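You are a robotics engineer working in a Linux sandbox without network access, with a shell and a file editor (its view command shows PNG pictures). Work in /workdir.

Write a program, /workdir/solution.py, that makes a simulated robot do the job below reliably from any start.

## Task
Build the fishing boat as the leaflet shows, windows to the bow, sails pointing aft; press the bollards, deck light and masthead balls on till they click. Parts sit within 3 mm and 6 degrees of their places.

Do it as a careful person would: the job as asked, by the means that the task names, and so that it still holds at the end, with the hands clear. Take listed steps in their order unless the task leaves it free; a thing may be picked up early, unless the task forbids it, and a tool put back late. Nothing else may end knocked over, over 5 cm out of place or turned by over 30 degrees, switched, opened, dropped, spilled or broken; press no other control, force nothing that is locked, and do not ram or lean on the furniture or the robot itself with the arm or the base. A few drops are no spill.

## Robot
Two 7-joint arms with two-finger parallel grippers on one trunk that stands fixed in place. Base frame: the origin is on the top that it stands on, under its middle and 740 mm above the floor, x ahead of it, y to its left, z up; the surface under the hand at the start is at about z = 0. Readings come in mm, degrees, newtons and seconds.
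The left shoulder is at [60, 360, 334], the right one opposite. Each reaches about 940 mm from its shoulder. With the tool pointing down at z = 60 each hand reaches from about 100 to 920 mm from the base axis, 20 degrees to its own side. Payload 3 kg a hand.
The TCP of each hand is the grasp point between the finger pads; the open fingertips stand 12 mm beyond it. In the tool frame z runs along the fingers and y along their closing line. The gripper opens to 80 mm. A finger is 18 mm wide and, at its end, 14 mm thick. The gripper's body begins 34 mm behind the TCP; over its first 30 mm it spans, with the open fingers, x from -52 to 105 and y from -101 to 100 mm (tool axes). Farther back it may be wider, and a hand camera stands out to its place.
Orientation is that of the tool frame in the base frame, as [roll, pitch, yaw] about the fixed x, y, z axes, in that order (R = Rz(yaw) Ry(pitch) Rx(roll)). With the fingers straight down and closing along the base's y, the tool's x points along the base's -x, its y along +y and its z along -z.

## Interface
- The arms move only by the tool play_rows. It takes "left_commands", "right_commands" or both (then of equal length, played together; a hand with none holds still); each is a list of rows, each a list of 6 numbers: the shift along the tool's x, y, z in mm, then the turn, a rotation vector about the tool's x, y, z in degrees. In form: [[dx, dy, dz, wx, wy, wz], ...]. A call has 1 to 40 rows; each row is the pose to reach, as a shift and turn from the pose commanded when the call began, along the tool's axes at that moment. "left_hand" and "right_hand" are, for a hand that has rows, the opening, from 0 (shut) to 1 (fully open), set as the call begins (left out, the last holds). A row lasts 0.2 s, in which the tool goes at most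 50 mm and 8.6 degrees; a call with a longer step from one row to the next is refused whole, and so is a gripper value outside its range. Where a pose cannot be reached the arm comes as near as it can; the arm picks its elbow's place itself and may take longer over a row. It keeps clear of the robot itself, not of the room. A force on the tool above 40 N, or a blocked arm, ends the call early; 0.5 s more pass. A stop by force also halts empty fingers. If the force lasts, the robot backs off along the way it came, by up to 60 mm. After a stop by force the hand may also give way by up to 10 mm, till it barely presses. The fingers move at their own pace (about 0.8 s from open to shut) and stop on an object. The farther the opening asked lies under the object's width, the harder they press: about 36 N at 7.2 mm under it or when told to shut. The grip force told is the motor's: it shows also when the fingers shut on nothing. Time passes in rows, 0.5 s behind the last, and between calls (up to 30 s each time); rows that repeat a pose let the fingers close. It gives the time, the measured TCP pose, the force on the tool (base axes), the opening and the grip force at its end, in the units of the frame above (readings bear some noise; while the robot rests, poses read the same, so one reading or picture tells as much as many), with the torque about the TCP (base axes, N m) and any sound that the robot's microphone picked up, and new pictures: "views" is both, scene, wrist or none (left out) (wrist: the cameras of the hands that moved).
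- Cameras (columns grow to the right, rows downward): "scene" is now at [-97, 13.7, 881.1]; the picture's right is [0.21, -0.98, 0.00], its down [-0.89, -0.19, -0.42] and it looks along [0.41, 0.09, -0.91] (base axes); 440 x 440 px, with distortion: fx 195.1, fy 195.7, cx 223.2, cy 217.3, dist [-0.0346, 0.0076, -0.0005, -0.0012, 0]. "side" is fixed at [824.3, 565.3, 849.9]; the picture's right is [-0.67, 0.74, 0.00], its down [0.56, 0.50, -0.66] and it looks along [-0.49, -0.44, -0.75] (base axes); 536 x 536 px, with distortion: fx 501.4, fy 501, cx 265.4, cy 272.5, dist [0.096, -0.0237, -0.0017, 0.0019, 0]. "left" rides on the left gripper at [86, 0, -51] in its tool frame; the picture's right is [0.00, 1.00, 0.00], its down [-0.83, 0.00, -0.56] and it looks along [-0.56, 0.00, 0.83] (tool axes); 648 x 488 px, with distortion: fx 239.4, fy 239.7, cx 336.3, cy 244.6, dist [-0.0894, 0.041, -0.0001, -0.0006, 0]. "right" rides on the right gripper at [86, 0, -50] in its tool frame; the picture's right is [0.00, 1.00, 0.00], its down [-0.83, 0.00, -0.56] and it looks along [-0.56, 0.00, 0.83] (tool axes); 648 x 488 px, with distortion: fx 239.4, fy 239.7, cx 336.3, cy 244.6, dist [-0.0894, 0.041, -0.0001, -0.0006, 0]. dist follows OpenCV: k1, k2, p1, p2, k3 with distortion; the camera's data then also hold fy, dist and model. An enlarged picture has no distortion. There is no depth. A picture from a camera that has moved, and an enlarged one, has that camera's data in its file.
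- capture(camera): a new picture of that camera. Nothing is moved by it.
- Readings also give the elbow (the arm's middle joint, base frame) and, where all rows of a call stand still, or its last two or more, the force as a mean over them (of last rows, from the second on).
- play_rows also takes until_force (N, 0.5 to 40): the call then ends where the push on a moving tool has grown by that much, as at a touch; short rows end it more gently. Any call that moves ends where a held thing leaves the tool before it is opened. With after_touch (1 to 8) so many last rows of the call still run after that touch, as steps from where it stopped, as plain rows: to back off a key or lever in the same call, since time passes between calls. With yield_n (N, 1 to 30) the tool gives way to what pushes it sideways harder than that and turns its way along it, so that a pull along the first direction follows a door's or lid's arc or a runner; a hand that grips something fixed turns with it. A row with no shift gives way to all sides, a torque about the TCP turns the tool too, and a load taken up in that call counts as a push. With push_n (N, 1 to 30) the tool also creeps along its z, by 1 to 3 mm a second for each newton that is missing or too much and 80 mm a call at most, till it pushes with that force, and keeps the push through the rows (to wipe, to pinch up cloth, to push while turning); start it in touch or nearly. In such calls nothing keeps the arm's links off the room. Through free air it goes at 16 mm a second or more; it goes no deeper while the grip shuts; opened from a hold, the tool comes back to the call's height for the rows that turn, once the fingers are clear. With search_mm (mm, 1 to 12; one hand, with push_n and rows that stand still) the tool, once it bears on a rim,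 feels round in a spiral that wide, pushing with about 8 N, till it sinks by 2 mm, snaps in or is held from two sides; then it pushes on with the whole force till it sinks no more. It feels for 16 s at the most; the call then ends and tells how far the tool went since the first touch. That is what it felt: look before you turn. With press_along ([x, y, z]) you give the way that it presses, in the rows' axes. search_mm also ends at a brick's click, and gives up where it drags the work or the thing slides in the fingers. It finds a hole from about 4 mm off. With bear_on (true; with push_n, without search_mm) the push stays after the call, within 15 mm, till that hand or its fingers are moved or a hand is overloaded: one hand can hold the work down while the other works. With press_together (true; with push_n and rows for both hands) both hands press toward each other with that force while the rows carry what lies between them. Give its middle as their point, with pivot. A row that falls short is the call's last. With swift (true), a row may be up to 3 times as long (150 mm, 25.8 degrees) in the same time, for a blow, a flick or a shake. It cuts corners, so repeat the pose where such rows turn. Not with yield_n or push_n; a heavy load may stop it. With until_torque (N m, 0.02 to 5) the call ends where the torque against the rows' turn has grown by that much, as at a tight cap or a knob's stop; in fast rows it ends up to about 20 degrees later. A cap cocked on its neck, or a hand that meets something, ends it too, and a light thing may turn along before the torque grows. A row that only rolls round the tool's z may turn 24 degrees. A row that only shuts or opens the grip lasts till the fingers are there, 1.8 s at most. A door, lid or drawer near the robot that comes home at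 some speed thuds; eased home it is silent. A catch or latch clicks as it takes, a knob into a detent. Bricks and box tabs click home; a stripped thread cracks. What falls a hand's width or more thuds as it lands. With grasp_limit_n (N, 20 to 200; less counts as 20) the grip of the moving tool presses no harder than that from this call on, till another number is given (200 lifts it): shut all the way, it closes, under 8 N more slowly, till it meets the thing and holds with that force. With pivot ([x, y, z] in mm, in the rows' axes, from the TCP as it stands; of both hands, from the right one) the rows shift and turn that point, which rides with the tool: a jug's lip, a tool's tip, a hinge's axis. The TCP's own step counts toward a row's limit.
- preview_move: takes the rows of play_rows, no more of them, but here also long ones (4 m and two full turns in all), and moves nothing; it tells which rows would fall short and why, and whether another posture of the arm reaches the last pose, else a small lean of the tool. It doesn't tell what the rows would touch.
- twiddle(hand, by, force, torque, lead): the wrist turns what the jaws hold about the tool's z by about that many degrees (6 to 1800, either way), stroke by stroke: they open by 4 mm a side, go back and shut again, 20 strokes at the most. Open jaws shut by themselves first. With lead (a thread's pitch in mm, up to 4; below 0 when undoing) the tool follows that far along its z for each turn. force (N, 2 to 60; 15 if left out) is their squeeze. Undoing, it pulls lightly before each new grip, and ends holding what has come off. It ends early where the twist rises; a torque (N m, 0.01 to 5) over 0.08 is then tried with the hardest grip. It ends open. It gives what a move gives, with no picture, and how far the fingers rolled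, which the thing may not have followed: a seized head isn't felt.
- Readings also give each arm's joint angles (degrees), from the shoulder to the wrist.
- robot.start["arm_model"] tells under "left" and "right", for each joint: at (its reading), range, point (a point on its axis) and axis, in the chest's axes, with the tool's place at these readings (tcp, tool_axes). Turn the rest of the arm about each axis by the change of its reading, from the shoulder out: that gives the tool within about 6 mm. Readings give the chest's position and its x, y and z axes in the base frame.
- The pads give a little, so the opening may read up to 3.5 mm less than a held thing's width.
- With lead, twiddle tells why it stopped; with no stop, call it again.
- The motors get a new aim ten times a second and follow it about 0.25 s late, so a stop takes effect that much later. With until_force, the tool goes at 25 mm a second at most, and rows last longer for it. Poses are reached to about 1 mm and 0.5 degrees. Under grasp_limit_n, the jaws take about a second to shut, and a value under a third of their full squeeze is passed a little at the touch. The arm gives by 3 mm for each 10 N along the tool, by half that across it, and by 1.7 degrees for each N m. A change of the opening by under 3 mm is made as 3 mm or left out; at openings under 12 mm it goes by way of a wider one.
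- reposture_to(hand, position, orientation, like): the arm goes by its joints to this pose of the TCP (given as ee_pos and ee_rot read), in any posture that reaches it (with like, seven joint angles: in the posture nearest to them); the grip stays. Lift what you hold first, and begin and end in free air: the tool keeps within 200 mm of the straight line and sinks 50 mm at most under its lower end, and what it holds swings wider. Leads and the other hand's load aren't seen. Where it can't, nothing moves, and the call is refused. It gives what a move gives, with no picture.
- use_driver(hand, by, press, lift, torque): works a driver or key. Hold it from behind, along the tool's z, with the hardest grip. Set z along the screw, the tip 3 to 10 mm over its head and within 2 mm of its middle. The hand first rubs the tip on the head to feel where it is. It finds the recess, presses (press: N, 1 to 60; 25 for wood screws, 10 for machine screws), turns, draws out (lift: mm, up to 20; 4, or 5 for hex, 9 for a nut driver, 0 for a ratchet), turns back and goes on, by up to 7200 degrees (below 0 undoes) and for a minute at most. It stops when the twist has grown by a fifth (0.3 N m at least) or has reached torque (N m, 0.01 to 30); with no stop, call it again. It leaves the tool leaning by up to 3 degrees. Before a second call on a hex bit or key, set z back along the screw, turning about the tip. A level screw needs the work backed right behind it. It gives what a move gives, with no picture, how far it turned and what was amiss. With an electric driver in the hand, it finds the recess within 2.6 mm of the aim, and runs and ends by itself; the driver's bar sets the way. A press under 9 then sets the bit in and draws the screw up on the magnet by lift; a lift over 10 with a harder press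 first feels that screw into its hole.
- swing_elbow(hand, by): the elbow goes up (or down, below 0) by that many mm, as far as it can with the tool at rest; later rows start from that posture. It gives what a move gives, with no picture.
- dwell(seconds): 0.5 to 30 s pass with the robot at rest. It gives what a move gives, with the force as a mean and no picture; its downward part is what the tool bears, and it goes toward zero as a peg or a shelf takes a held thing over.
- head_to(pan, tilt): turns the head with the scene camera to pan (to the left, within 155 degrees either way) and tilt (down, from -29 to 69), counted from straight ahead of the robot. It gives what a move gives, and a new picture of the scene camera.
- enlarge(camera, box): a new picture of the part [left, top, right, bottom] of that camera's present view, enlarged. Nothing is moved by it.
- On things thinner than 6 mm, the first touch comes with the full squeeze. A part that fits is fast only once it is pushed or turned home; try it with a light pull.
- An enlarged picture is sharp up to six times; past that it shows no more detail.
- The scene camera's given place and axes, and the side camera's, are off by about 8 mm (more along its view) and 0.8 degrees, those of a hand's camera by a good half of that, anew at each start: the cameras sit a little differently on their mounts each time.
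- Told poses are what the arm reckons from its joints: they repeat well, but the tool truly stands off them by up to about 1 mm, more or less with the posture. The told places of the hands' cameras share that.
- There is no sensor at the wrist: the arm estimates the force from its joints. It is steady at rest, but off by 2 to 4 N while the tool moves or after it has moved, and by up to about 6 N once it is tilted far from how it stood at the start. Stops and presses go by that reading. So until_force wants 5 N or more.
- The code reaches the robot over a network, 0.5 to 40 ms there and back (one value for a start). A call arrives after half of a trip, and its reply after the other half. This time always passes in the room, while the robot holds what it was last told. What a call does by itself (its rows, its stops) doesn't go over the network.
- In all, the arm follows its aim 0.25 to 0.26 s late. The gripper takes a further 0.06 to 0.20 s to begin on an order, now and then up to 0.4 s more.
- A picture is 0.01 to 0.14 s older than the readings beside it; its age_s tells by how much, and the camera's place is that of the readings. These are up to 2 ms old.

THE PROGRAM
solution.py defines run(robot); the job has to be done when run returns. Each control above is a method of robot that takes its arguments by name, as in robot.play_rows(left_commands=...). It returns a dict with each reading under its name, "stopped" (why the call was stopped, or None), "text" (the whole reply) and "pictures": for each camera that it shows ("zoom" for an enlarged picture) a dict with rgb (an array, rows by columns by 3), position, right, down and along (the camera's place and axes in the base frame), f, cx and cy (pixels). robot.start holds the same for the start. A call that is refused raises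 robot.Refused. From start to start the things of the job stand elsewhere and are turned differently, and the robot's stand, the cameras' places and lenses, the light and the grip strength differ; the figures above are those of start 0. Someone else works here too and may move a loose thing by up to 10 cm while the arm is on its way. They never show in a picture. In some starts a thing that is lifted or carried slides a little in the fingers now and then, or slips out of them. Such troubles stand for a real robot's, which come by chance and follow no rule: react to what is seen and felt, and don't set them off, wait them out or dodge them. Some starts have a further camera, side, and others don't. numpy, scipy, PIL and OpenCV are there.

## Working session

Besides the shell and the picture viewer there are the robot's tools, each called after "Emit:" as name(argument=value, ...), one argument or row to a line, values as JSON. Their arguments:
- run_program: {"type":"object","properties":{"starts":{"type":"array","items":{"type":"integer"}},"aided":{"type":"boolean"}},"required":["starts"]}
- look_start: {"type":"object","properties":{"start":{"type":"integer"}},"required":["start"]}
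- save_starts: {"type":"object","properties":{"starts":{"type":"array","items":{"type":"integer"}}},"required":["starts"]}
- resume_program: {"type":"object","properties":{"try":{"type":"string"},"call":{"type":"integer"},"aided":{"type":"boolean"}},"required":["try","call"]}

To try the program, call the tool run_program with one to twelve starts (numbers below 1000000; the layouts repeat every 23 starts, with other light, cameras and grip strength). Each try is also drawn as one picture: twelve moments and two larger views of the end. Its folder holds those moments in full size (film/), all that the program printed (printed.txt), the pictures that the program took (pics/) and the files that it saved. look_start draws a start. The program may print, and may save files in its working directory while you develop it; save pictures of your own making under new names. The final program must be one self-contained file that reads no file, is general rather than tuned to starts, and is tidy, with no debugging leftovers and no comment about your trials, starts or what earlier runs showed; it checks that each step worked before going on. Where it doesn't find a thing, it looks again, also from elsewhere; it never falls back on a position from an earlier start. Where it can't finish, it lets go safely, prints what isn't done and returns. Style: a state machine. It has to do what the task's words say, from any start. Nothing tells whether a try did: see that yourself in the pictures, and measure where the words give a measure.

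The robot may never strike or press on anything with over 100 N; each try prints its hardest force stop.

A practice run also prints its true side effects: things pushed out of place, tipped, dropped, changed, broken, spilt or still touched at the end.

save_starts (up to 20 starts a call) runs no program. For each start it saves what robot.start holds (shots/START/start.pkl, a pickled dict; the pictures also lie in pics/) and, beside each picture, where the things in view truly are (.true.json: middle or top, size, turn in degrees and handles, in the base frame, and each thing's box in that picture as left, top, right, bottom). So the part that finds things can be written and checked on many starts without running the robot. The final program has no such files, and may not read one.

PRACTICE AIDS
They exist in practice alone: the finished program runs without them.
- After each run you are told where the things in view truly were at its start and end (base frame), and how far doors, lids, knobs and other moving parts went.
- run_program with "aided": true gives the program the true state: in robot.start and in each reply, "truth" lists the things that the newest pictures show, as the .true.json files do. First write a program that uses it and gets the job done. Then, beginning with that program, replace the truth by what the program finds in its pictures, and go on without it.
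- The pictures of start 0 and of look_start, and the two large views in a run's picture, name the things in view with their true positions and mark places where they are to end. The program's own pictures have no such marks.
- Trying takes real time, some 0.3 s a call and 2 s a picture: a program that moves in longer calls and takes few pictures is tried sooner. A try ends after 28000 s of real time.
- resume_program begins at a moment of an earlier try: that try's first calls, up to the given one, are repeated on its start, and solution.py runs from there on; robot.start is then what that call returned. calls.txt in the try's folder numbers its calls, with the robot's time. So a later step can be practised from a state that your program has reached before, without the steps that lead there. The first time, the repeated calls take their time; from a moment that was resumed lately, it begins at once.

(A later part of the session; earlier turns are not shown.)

```bash
cd /workdir && wc -l src/*.py dev/*.py && cat src/head.py src/a_geometry.py src/d_kit.py
```

```text
    86 src/a_geometry.py
   151 src/b_shapes.py
   246 src/c_vision.py
   154 src/d_kit.py
   172 src/e_arm.py
   198 src/f_world.py
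   335 src/g_plan.py
   186 src/h_hand.py
    21 src/head.py
   414 src/i_scout.py
   359 src/j_builder.py
  2454 dev/_all.py
    35 dev/c1.py
    28 dev/c2.py
    11 dev/c3.py
    42 dev/cal0.py
    11 dev/cl.py
    16 dev/dry.py
    10 dev/dry2.py
     6 dev/ed.py
    21 dev/g_fing.py
    16 dev/g_hull.py
    21 dev/g_out.py
    27 dev/g_parts.py
    20 dev/g_parts2.py
    40 dev/geo.py
    34 dev/lib.py
    14 dev/near.py
    23 dev/off.py
     1 dev/opt.py
    37 dev/p1.py
    42 dev/p2.py
    37 dev/p3.py
     7 dev/p4.py
    22 dev/p5.py
     2 dev/pic.py
    23 dev/pole.py
    16 dev/pr.py
    17 dev/pr2.py
    30 dev/pr3.py
    14 dev/pr4.py
    12 dev/r1.py
    15 dev/r2.py
    10 dev/r3.py
    14 dev/r4.py
    15 dev/r5.py
    33 dev/ref.py
    42 dev/replay.py
    30 dev/t1.py
    22 dev/t2.py
    10 dev/t3.py
    44 dev/t4.py
    12 dev/t5.py
    17 dev/t6.py
     5 dev/t7.py
    12 dev/t8.py
    14 dev/t_table.py
   123 dev/tail.py
    30 dev/x1.py
    32 dev/x2.py
    23 dev/x3.py
    40 dev/x4.py
    20 dev/x5.py
    36 dev/x6.py
    85 dev/x_lib.py
  6095 total
"""Builds the toy fishing boat with two arms.

Every part is a small solid model. The hand cameras find the parts by colour, and measure them by fitting the
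models' edges to the pictures. A planner picks hand, grip and postures that keep clear of everything seen. A state
machine (Builder) takes the parts in the leaflet's order and checks each one before it goes on.
Units: mm, degrees, newtons. Poses are 4x4 matrices in the robot's base frame.
"""

import contextlib
import enum
import functools
import itertools
import math
from dataclasses import dataclass

import cv2
import numpy as np
from scipy import ndimage
from scipy.optimize import least_squares
from scipy.sparse.csgraph import dijkstra
from scipy.spatial.transform import Rotation
# ---------------------------------------------------------------- geometry

UP = np.array([0.0, 0.0, 1.0])


def frame(xyz=(0, 0, 0), yaw=0.0, rotation=None):
    """A 4x4 pose from a position and a yaw in degrees, or a rotation matrix."""
    pose = np.eye(4)
    c, s = math.cos(math.radians(yaw)), math.sin(math.radians(yaw))
    pose[:3, :3] = [[c, -s, 0], [s, c, 0], [0, 0, 1]] if rotation is None else rotation
    pose[:3, 3] = xyz
    return pose


def spin(degrees):
    """The rotation matrix of a rotation vector."""
    return Rotation.from_rotvec(degrees, degrees=True).as_matrix()


def spin_of(rotation):
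    """The rotation vector of a rotation matrix or pose."""
    return Rotation.from_matrix(rotation[:3, :3]).as_rotvec(degrees=True)


def nudge(six):
    """The pose made of a shift and a rotation vector."""
    return frame(six[:3], rotation=spin(six[3:6]))


def nudges(sixes):
    """The poses made of rows of a shift and a rotation vector."""
    poses = np.tile(np.eye(4), (len(sixes), 1, 1))
    poses[:, :3, 3], poses[:, :3, :3] = sixes[:, :3], spin(sixes[:, 3:])
    return poses


def six_of(pose):
    """A pose as a shift and a rotation vector."""
    return np.r_[pose[:3, 3], spin_of(pose)]


def shifted(pose, by):
    """The pose moved along the base axes."""
    return frame(by) @ pose


def inverse(pose):
    return frame(-pose[:3, 3] @ pose[:3, :3], rotation=pose[:3, :3].T)


def carry(pose, points):
    """Points taken from a pose's own axes into its parent's."""
    return np.asarray(points, float) @ pose[:3, :3].T + pose[:3, 3]


def unit(vectors):
    vectors = np.asarray(vectors, float)
    return vectors / np.maximum(np.linalg.norm(vectors, axis=-1, keepdims=True), 1e-9)


def wrap(degrees, period=360.0):
    return (degrees + period / 2) % period - period / 2


def yaw_of(pose):
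    return math.degrees(math.atan2(pose[1, 0], pose[0, 0]))


def lean_of(pose):
    """The angle between a pose's z axis and the vertical."""
    return math.degrees(math.acos(np.clip(pose[2, 2], -1, 1)))


def gap(a, b):
    """The distance between the origins of two poses."""
    return float(np.linalg.norm(a[:3, 3] - b[:3, 3]))


def grid(*axes):
    return np.stack(np.meshgrid(*axes, indexing="ij"), -1).reshape(-1, len(axes))


def span(reach, step):
    """Values from -reach to reach that include zero."""
    count = int(math.ceil(reach / step - 1e-9))
    return np.arange(-count, count + 1) * float(step)

# ---------------------------------------------------------------- the kit, and the leaflet's steps
# A part's own axes: z up from its underside, x towards the bow once it is fitted.

DECK = 62.0
DECK_WIDTHS = [(-180.8, 41.2), (-160, 44.9), (-140, 48.05), (-120, 50.55), (-100, 52.65), (-80, 54.3), (-60, 55.4),
               (-40, 56.1), (-20, 56.45), (0, 56.5), (20, 56.2), (40, 55.2), (60, 53.35), (80, 50.3), (100, 45.5),
               (120, 38.75), (140, 29.8), (160, 18.1), (170, 11.2), (182.6, 1.5)]
DECK_EDGE = np.array(DECK_WIDTHS + [(x, -y) for x, y in DECK_WIDTHS[::-1]])
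RAIL_EDGE = DECK_EDGE * [1.009, 1.0] + np.sign(DECK_EDGE) * [0.0, 1.8]
FORE_MAST, AFT_MAST, WINCH_PEG, HOLD, SQUARE_POST, ROUND_POST, STERN_PEGS = 102.6, -135.6, 140.6, 31.6, -43, -90, -164.6
RACK_TOP = 12.0


def peg(radius, bottom, top, x=0.0, y=0.0):
    return lathe([(radius, bottom), (radius, top - 0.9), (radius - 0.9, top)], x, y)


def hull_shape():
    solids = [lathe([(10.5, DECK), (10.5, 85)], FORE_MAST), lathe([(10.5, DECK), (10.5, 97)], AFT_MAST),
              peg(4, DECK, 80, WINCH_PEG), peg(4, DECK, 120, ROUND_POST), block(8, 8, DECK, 126, SQUARE_POST),
              peg(2.95, 126, 136, SQUARE_POST), peg(3, DECK, 71, STERN_PEGS, 26), peg(3, DECK, 71, STERN_PEGS, -26),
              block(79.6, 54, DECK, 69.5, HOLD)]
    marks = [circle(5.4, 85, FORE_MAST), circle(5.4, 97, AFT_MAST), prism(DECK_EDGE, 0, DECK)[1],
             prism(RAIL_EDGE, 0, DECK)[1], *(rectangle(34.4, 46.5, 69.5, HOLD + x) for x in (19, -19))]
    return Shape(solids, marks, [prism(RAIL_EDGE, 0, DECK), block(230, 110, 0, 10)])


def rack_shape():
    sockets = [lathe([(11, RACK_TOP), (11, 37)], x, 35) for x in (75, -75)]
    pegs = [lathe([(4.5, RACK_TOP), (4.5, 62)], x, -35) for x in (75, -40)]
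    return Shape([block(210, 119.4, 0, RACK_TOP - 0.6), *sockets], plain=pegs, step=2)


def wheelhouse_shape():
    sides = [rectangle(15.6, 13, y, 9, 20)[:, [0, 2, 1]] for y in (23, -23)]
    front = [rectangle(11.5, 13, 20, y, 20)[:, [2, 0, 1]] for y in (-13.6, 0, 13.6)]
    return Shape([block(40, 46, 0, 32)], [rectangle(8.9, 8.9, 32), *sides, *front])


def sail_shape(height, foot, head):
    web = plate([(-7, 6), (-foot, 7), (-head[0], head[1]), (-7, height - 2)], -1.5, 1.5)
    return Shape([lathe([(8, 0), (8, height)]), web], [circle(5.45, height)])


@dataclass(eq=False)
class Kind:
    """What parts of one make share."""

    shape: Shape
    colours: tuple = ()             # its main colour first
    period: float = 0.0             # a turn that leaves it looking the same; 0: it is round
    widths: tuple = ()              # between the fingers along its y and its x; just one if they grip it by a round
    holds: tuple = ()               # heights at which to grip it, the best first
    grippable: tuple = (0, 0)       # the heights between which the pads find a hold
    clicks: bool = False
    topples: bool = False           # left loose, it rather lies than stands
    reversible: bool = False        # it is the same upside down

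    def sides(self):
        """Where the pads can bear: (axes with y across the part, width, length along x, range of heights)."""
        (width, length), height = (*self.widths, 0)[:2], self.shape.high[2]
        sides = [(np.eye(4), width, length, self.grippable), (frame(yaw=90), length, width, self.grippable),
                 (frame(height / 2 * UP, rotation=spin([90, 0, 0])), height, 0, (-2.5, 2.5))]
        return [side for side in sides if 0 < side[1] < 65]

    def rests(self):
        """The ways it can rest on a table, the likeliest first: (pose with its middle over the origin, period)."""
        ways = [((0, 0, 0), self.period), ((0, 90, 0), 360), ((180, 0, 0), self.period)]
        if self.period:
            ways += [((90, 0, 0), 360), ((-90, 0, 0), 360), ((0, -90, 0), 360)][:int(self.period) // 120]
        if self.topples or self.reversible:
            ways = ways[1::-1] if self.topples else ways[:2]
        rests = []
        for turn, period in ways:
            pose = frame(rotation=spin(turn)) @ frame(-self.shape.middle)
            rests.append((shifted(pose, -carry(pose, self.shape.corners)[:, 2].min() * UP), period))
        return rests


def lamp(colour):
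    return Kind(Shape([lathe([(6.5, 0), (6.5, 12), (4.6, 15.6), (1.5, 17)])], step=0.6), (colour,),
                widths=(13,), holds=(10.5,), grippable=(0, 12))


def fish_load(colour):
    return Kind(Shape([block(32, 44, 0, 24)], [rectangle(28.6, 40.6, 24)]), (colour, "white"), 180,
                (44, 32), (19, 22), (0, 24))


HULL = Kind(hull_shape(), ("wood", "white", "black"), 360)
RACK = Kind(rack_shape(), ("wood", "white"), 360)
LEAFLET = Kind(Shape([plate([(0, 0), (153, 262), (156, 260), (4, 0)], -213, 213)],
                     plain=[plate([(4, 0), (156, 260), (200, 0)], -213, 213)], step=4, grain=6), ("white",), 360)
WINCH = Kind(Shape([lathe([(11, 0), (11, 3)]), lathe([(10.5, 3), (10.5, 19)]), lathe([(11, 19), (11, 22)])],
                   [circle(5.15, 22)]), ("moss", "wood", "black"),
             widths=(22,), holds=(13, 16), grippable=(0, 22), reversible=True)
BOLLARD = Kind(Shape([lathe([(6, 0), (6, 8)]), lathe([(6, 8), (7.5, 16), (4.5, 18)])], step=0.6), ("black",),
               widths=(15,), holds=(11, 13), grippable=(0, 16), clicks=True)
DECKHOUSE = Kind(Shape([block(90, 54, 0, 26)], [rectangle(9, 9, 26, x) for x in (23.5, -23.5)]), ("white",), 180,
                 (54, 90), (20, 25), (0, 26))
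SMOKESTACK = Kind(Shape([lathe([(12.5, 0), (12.5, 46)]), lathe([(12.75, 27.5), (12.75, 37.6)])], [circle(4.8, 46)]),
                  ("black", "white"), widths=(25,), holds=(34, 40), grippable=(0, 46))
WHEELHOUSE = Kind(wheelhouse_shape(), ("gold", "black"), 360, (46, 40), (22, 28), (0, 32))
ROOF = Kind(Shape([block(46, 58, 0, 8), peg(2.5, 8, 15, 0, 20.5), peg(2.5, 8, 15, 0, -20.5)], [rectangle(8.9, 8.9, 8)]),
            ("red",), 180, (58, 46), (9,), (0, 8))
DECK_LIGHT = Kind(Shape([lathe([(8, 0), (8, 15), (5.2, 19.1), (1.5, 20)])], [circle(4, 0)], step=0.6), ("gold",),
                  widths=(16,), holds=(11, 13), grippable=(0, 15), clicks=True, topples=True)
MAST = Kind(Shape([lathe([(5, 0), (5, 130)]), peg(2.9, 130, 140)]), ("wood",),
            widths=(10,), holds=(112, 122), grippable=(0, 130))
COLLAR = Kind(Shape([peg(9.5, 0, 16)], [circle(6.3, 16)], step=0.6), ("gold", "black"),
              widths=(19,), holds=(10,), grippable=(0, 16), reversible=True)
ORANGE_SAIL = Kind(sail_shape(85, 78, (43, 71)), ("orange",), 360, (16,), (76, 82), (0, 85))
WHITE_SAIL = Kind(sail_shape(72, 56, (31, 59.5)), ("white",), 360, (16,), (66, 72), (0, 72))
BALL = Kind(Shape([lathe([(7.4, 0), (7.4, 10.4), (5.7, 14.2), (2, 16.5)])], step=0.6), ("blue",),
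            widths=(15,), holds=(10,), grippable=(0, 11), clicks=True)


@dataclass(eq=False)
class Step:
    """A part and its seat on the hull."""

    name: str
    kind: Kind
    seat: tuple                     # (x, y, z) of the part's underside, in the hull's axes
    slide: float                    # how far above its seat it meets the peg or socket
    racked: tuple = None            # where on the rack it is kept, for those that are
    on: str = None                  # the part that it is set on, if that is not the hull
    early: tuple = (0,)             # how far above its seat it may be let go, to slide down by itself


STEPS = [
    Step("winch drum", WINCH, (WINCH_PEG, 0, DECK), 18),
    Step("port bollard", BOLLARD, (STERN_PEGS, 26, DECK), 9),
    Step("starboard bollard", BOLLARD, (STERN_PEGS, -26, DECK), 9),
    Step("orange fish load", fish_load("orange"), (HOLD + 19, 0, DECK), 7.5),
    Step("teal fish load", fish_load("teal"), (HOLD - 19, 0, DECK), 7.5),
    Step("deckhouse", DECKHOUSE, ((SQUARE_POST + ROUND_POST) / 2, 0, DECK), 74),
    Step("smokestack", SMOKESTACK, (ROUND_POST, 0, 88), 32),
    Step("wheelhouse", WHEELHOUSE, (SQUARE_POST, 0, 88), 48),
    Step("cabin roof", ROOF, (SQUARE_POST, 0, 120), 16),
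    Step("deck light", DECK_LIGHT, (SQUARE_POST, 0, 128), 8),
    Step("red side lamp", lamp("red"), (SQUARE_POST, 20.5, 128), 7, on="cabin roof"),
    Step("green side lamp", lamp("green"), (SQUARE_POST, -20.5, 128), 7, on="cabin roof"),
    Step("fore mast", MAST, (FORE_MAST, 0, DECK), 23, (75, 35, RACK_TOP)),
    Step("aft mast", MAST, (AFT_MAST, 0, DECK), 35, (-75, 35, RACK_TOP)),
    Step("mast collar", COLLAR, (FORE_MAST, 0, 85), 117, on="fore mast", early=(0, 15, 30, 45, 60, 75)),
    Step("orange sail", ORANGE_SAIL, (FORE_MAST, 0, 101), 101, (75, -35, RACK_TOP), "fore mast"),
    Step("white sail", WHITE_SAIL, (AFT_MAST, 0, 97), 105, (-40, -35, RACK_TOP), "aft mast", (0, 3, 6, 10)),
    Step("fore masthead ball", BALL, (FORE_MAST, 0, 192), 10, on="fore mast"),
    Step("aft masthead ball", BALL, (AFT_MAST, 0, 192), 10, on="aft mast"),
]
```

```bash
cd /workdir && cat src/j_builder.py
```

```text
# ---------------------------------------------------------------- the job

MID_LOOK = 35.0         # an empty hand takes a second look this far from its grip
LAST_LOOK = 3.0         # a held part gets a last look this high over its peg
FIRM_PRESS = 29.0       # N, more than any part needs to click
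MISHAPS = 10            # allowed for one step


class State(enum.Enum):
    LOOK_ROUND = enum.auto()
    CALIBRATE = enum.auto()
    SEARCH = enum.auto()
    PLAN = enum.auto()
    APPROACH = enum.auto()
    TAKE = enum.auto()
    CARRY = enum.auto()
    SET_ASIDE = enum.auto()
    SET_ON = enum.auto()
    PRESS = enum.auto()
    LET_GO = enum.auto()
    PUSH_HOME = enum.auto()
    CHECK = enum.auto()
    RECOVER = enum.auto()
    FINISH = enum.auto()
    DONE = enum.auto()


class Builder:
    """The state machine. Each state is a method that returns the next state."""

    def __init__(self, robot):
        self.world = World(robot.start)
        self.hands = {arm: Hand(robot, self.world, arm) for arm in self.world.arms}
        self.planner = Planner(self.world)
        self.scout = Scout(robot, self.world)
        self.scout.measure_table(self.scout.head_view(robot.start["pictures"]["scene"]), 250)
        self.uncalibrated = list(self.hands.values())
        self.todo = list(STEPS)
        self.cramped = None         # the steps whose parts have to be set aside ahead of their turn
        self.mishaps = 0            # in the present step
        self.trouble = None         # the latest of them
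        self.hints = []             # where lost parts may well be: (point, how far round it)
        self.overview = None        # the head's picture of the table
        self.transfer = None        # the plan for the part in work
        self.hand = None            # the hand that carries it out
        self.views = []             # close views of the part before it is gripped
        self.seat = None            # where the part is to end, as last measured

    def run(self, state=State.LOOK_ROUND):
        while state is not State.DONE:
            try:
                state = getattr(self, state.name.lower())()
            except Trouble as trouble:
                self.trouble = trouble
                self.mishaps += 1
                state = State.RECOVER if self.mishaps < MISHAPS + 3 else State.DONE

    @property
    def step(self):
        return self.todo[0]

    @property
    def part(self):
        return self.transfer.part

    def park(self, hand, posture=None):
        for rest in self.planner.rests(hand.arm) if posture is None else [posture]:
            if self.world.arm_room(hand.arm, rest, hand.arm.spheres, [hand.load])[0] > 0:
                return hand.travel(rest)
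        raise Blocked(f"no place to park the {hand.name} arm")

    def go(self, reach, idle):
        """Parks the other arm and travels to the reach, which is not tried again if that fails."""
        try:
            self.park(self.hands[self.world.other(reach.arm)], idle)
            self.hands[reach.arm].travel(reach.posture)
        except Blocked:
            self.planner.refuse(reach)
            raise
        return self.hands[reach.arm]

    def go_best(self, find_reach, hands=None):
        """Sends the hand with the cheapest reach there; returns that hand, or None if neither has a reach."""
        options = []
        for hand in hands or [hand for hand in self.hands.values() if not hand.load]:
            for idle in self.planner.rests(self.world.other(hand.arm))[::3]:
                reach = find_reach(hand.arm, idle)
                if reach:
                    options.append((reach.cost + self.planner.parking(hand.arm, idle), reach, idle))
                    break
        return self.go(*min(options, key=lambda option: option[0])[1:]) if options else None

    def go_and_look(self, point, distance, hands=None, **how):
        return self.go_best(lambda arm, idle: self.planner.viewpoint(arm, point, distance, idle=idle, **how), hands)

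    def look_round(self):
        """With the arms out of the way, the head finds the hull, the rack and the leaflet."""
        for hand in self.hands.values():
            self.park(hand)
        self.overview = self.scout.head_zoom()
        if not self.scout.find_furniture(self.overview):
            raise Trouble("the hull, the rack or the leaflet is not to be seen")
        self.scout.measure_table(self.overview, 250)
        self.world.unknown = min(self.world.unknown, 110.0)
        return State.CALIBRATE if self.uncalibrated else State.SEARCH

    def calibrate(self):
        """One hand learns how its camera sits, from three views of the hull."""
        hand, hull = self.uncalibrated[0], self.world.hull.pose
        middle = carry(hull, DECK * UP)
        hull_views, finger_views = [], []
        for side in ((-1, 0), (0.4, -hand.arm.side), (0.4, hand.arm.side)):
            if self.go_and_look(middle, 240, [hand], slants=(20, 10), side=side, skip=[self.world.hull]):
                hull_views.append(self.scout.wide(hand))
                finger_views.append(hand.look(hand.pose[:3, 3], 62))
        hull = calibrate(hand, hull, hull_views, finger_views) if len(hull_views) > 1 else None
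        if hull is None:
            raise Trouble(f"the {hand.name} camera's pictures of the hull don't agree")
        if len(self.uncalibrated) == len(self.hands):
            self.scout.realign(self.overview, hull)
        self.uncalibrated.remove(hand)
        self.scout.scan(hand)
        if self.uncalibrated:
            return State.CALIBRATE
        self.scout.note_bare(self.overview)
        return State.SEARCH

    def search(self):
        """Looks at one more piece of the table, till every part has been found."""
        if all(part.pose is not None for part in self.world.parts.values()):
            if self.world.unknown:
                self.scout.map_clutter()
            self.hints = []
            return State.PLAN
        spots = [(point, 25.0) for point, radius in self.scout.spots(self.overview) if radius < 65 and not self.hints]
        target = self.scout.next_target([*self.hints, *spots, (self.world.hull.pose[:3, 3], 300.0)])
        if target is None:
            self.scout.start_over()
            raise Trouble("a part is nowhere to be seen")
        hand = self.go_and_look(target, 350)
        if hand and not self.scout.scan(hand):
            return State.LOOK_ROUND
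        return State.SEARCH

    def miss(self, part, point, reach):
        """Notes that a part has to be looked for round a point."""
        part.local = part.parent = None
        self.hints.append((point, reach))
        self.scout.start_over()
        return State.SEARCH

    def next_transfer(self):
        """What brings the job on: saving a part from being boxed in, the step itself, or making the step possible."""
        planner, part, bare = self.planner, self.world.parts[self.step], self.scout.cells[self.scout.bare]
        if self.cramped is None:
            self.cramped = [step for step in self.todo[1:] if planner.boxed_in(self.todo, step, bare)]
        for step in self.cramped:
            transfer = step in self.todo and planner.staging(self.todo, step, bare)
            if transfer:
                self.cramped.remove(step)
                return transfer
        transfer = planner.transfer(part, planner.seats(self.step))
        for step in sorted(self.todo, key=lambda step: gap(self.world.parts[step].pose, part.pose)):
            if not transfer and not step.racked and gap(self.world.parts[step].pose, part.pose) < 150:
                transfer = planner.staging(self.todo, step, bare)
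        return transfer

    def plan(self):
        if not self.todo:
            return State.FINISH
        if self.hand and self.hand.load:
            return State.CARRY
        for part, targets in self.ways_on():
            transfer = self.planner.transfer(part, targets)
            if transfer:
                self.transfer, self.hand = transfer, self.hands[transfer.pick.arm]
                return State.APPROACH
        raise Trouble(f"no way to bring the {self.step.name} to its place")

    def approach(self):
        """Goes to where the part is expected, and makes sure that it still lies there."""
        hand, part, transfer = self.hand, self.part, self.transfer
        planned, expected = transfer.pick.pose @ inverse(transfer.grip), part.pose[:3, 3]
        self.go(transfer.pick, transfer.idle)
        if not self.scout.scan(hand):
            return State.LOOK_ROUND
        if part.pose is not None and gap(part.pose, planned) > 15:
            return State.SEARCH
        view = part.pose is not None and self.scout.find_again(hand, part)
        if not view:
            return self.miss(part, expected, 100.0)
        found = aligned(part.kind, part.pose, planned)
        tool = (found @ transfer.grip)[None]
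        cost = self.planner.hand_costs(hand.arm, tool, [-APPROACH * tool[:, :3, 2]], transfer.width + PICK_PLAY, [part])
        if gap(found, planned) > 6 or np.linalg.norm(spin_of(inverse(planned) @ found)) > 8 or np.isinf(cost[0]):
            return State.SEARCH
        part.put(found, part.parent)
        self.views = [view]
        return State.TAKE

    def take(self):
        """Goes round the part in two stages, measuring it at each, then grips and lifts it."""
        hand, part, transfer = self.hand, self.part, self.transfer
        pose, lift, seated = part.pose, self.planner.lift(part), part.parent is not None
        hand.way_out = hand.pose
        for back, guard in ((MID_LOOK, {}), (0.0, {"until_force": 10})):
            goal = pose @ transfer.grip @ frame([0, 0, -back])
            if not hand.glide(goal, 12 if back else 5, transfer.width + PICK_PLAY, **guard):
                self.planner.refuse(transfer.pick)
                raise Blocked("the fingers didn't get round the part")
            self.views.append(self.scout.close_view(hand, part))
            pose, share = self.scout.triangulate(self.views, part, pose)
            if share < 0.25:
                raise Trouble("the part is not where it was")
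        if not hand.grasp(part, pose, transfer.width):
            hand.release(transfer.width + PICK_PLAY)
            raise Trouble("the grip missed the part")
        hand.way_out = None
        if not hand.glide(shifted(hand.pose, lift * UP), 10, **({"until_force": 12} if seated else {})):
            raise Blocked("the part didn't come free")
        return State.CARRY

    def grip_changed(self):
        change = inverse(self.transfer.grip) @ self.hand.grip
        return gap(change, np.eye(4)) > 2.5 or np.linalg.norm(spin_of(change)) > 3

    def replan_place(self, choices):
        """Finds a new way to put the part down, as it now sits in the fingers."""
        hand, transfer = self.hand, self.transfer
        for targets in choices:
            place = self.planner.placing(hand.arm, self.part, hand.grip, transfer.width, targets, transfer.idle)
            if place:
                transfer.targets, transfer.place, transfer.grip = targets, place, hand.grip
                return
        raise Trouble("no way to put the part down")

    def carry(self):
        """Brings the held part over its target, and measures both."""
        hand, transfer = self.hand, self.transfer
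        if transfer.place is None:
            choices = [self.planner.free_spots(self.part, self.scout.cells[self.scout.bare])]
            if self.part is self.world.parts[self.step] and not transfer.targets.aside:
                choices.insert(0, self.planner.seats(self.step))
            self.replan_place(choices)
        place, transfer.place = transfer.place, None
        self.go(place, transfer.idle)
        wide = self.scout.wide(hand)
        if self.scout.track(wide, self.world.hull) is False:
            return State.LOOK_ROUND
        self.scout.measure_grip(hand, self.scout.close_view(hand, self.part))
        if self.grip_changed():
            return State.CARRY
        transfer.place = place
        if transfer.targets.aside:
            return State.SET_ASIDE
        self.seat = self.scout.measure_seat(hand, self.step, wide)
        return State.SET_ON

    def set_aside(self):
        """Lowers the part on to the table, to take it anew from there."""
        hand, part, transfer = self.hand, self.part, self.transfer
        rest = transfer.targets.poses[transfer.place.index]
        hand.way_out = hand.pose
        hand.glide(shifted(rest, 6 * UP) @ hand.grip, 5, until_force=8)
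        hand.glide(shifted(rest, 0.3 * UP) @ hand.grip, 1.5, until_force=6)
        if gap(part.pose, rest) > 4:
            raise Trouble("something lies where the part was to be set down")
        hand.release(transfer.width + RELEASE_PLAY)
        part.put(rest)
        hand.way_out = hand.pose @ frame([0, 0, -APPROACH])
        hand.withdraw()
        self.mishaps += 1
        return State.PLAN

    def seated_tool(self, height):
        """The tool's pose with the held part that high over its seat."""
        return shifted(aligned(self.part.kind, self.seat, self.part.pose), height * UP) @ self.hand.grip

    def height(self):
        """How high the held part is over its seat."""
        return self.part.pose[2, 3] - self.seat[2, 3]

    def set_on(self):
        """Lowers the part on to its peg, feeling for resistance."""
        hand, step, transfer = self.hand, self.step, self.transfer
        hand.way_out = hand.pose
        for _ in range(3):
            hand.glide(self.seated_tool(step.slide + LAST_LOOK), 8)
            self.scout.measure_grip(hand, self.scout.close_view(hand, self.part))
            if gap(hand.pose, self.seated_tool(self.height())) < 0.7:
                break
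        end = step.slide + HOVER - transfer.targets.heights[transfer.place.index] + (1.5 if step.kind.clicks else 0.6)
        for height, pace in ((max(step.slide - 5, end), 1.5), (end, 4)):
            hand.glide(self.seated_tool(height), pace, until_force=7)
            if self.height() > height + 1.5:
                raise Trouble(f"the {step.name} sticks {self.height():.1f} mm above its seat")
        return State.PRESS if step.kind.clicks else State.LET_GO

    def press(self):
        """Presses the held part on, as far as the grip can bear."""
        self.hand.press(FIRM_PRESS, self.height() + 1.2)
        return State.LET_GO

    def let_go(self):
        hand = self.hand
        hand.release(self.transfer.width + RELEASE_PLAY)
        self.part.put(aligned(self.part.kind, self.seat, self.world.hull.pose), self.world.hull)
        hand.way_out = hand.pose @ frame([0, 0, -APPROACH])
        hand.withdraw()
        return State.PUSH_HOME if self.step.kind.clicks and not hand.clicked else State.CHECK

    def push_home(self):
        """Presses the part on with the shut fingertips."""
        self.hand.play([[0.0] * 6], 0)
        hand = self.go_best(lambda arm, idle: self.planner.prod(arm, self.part, idle))
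        if hand is None:
            raise Trouble(f"no way to press on the {self.step.name}")
        hand.way_out, hand.clicked = hand.pose, False
        top = carry(self.part.pose, self.part.shape.high * UP)
        tip = carry(hand.pose, FINGERTIP * UP)
        hand.glide(shifted(hand.pose, top - tip + 2.5 * UP), 5, 0, until_force=7)
        hand.press(FIRM_PRESS, 6)
        hand.withdraw()
        self.hand = hand
        return State.CHECK

    def check(self):
        """Looks whether the part sits in its place."""
        self.scout.measure_fitted(self.hand, self.step)
        self.todo.pop(0)
        self.mishaps = 0
        self.planner = Planner(self.world)
        return State.PLAN

    def recover(self):
        """Gets the hands into free air, and picks the job up from what is known."""
        print(f"trouble: {self.trouble}")
        if isinstance(self.trouble, Slipped):
            hand = self.trouble.hand
            self.scout.tumbled.add(hand.load.kind)
            self.miss(hand.load, hand.pose[:3, 3], 80.0)
            hand.load = None
        for hand in self.hands.values():
            hand.withdraw()
        if self.mishaps > MISHAPS:
            return State.FINISH
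        if self.transfer:
            self.transfer.place = None
        return State.LOOK_ROUND if self.uncalibrated else State.SEARCH

    def finish(self):
        for hand in self.hands.values():
            self.park(hand)
        return State.DONE


def run(robot):
    Builder(robot).run()
```

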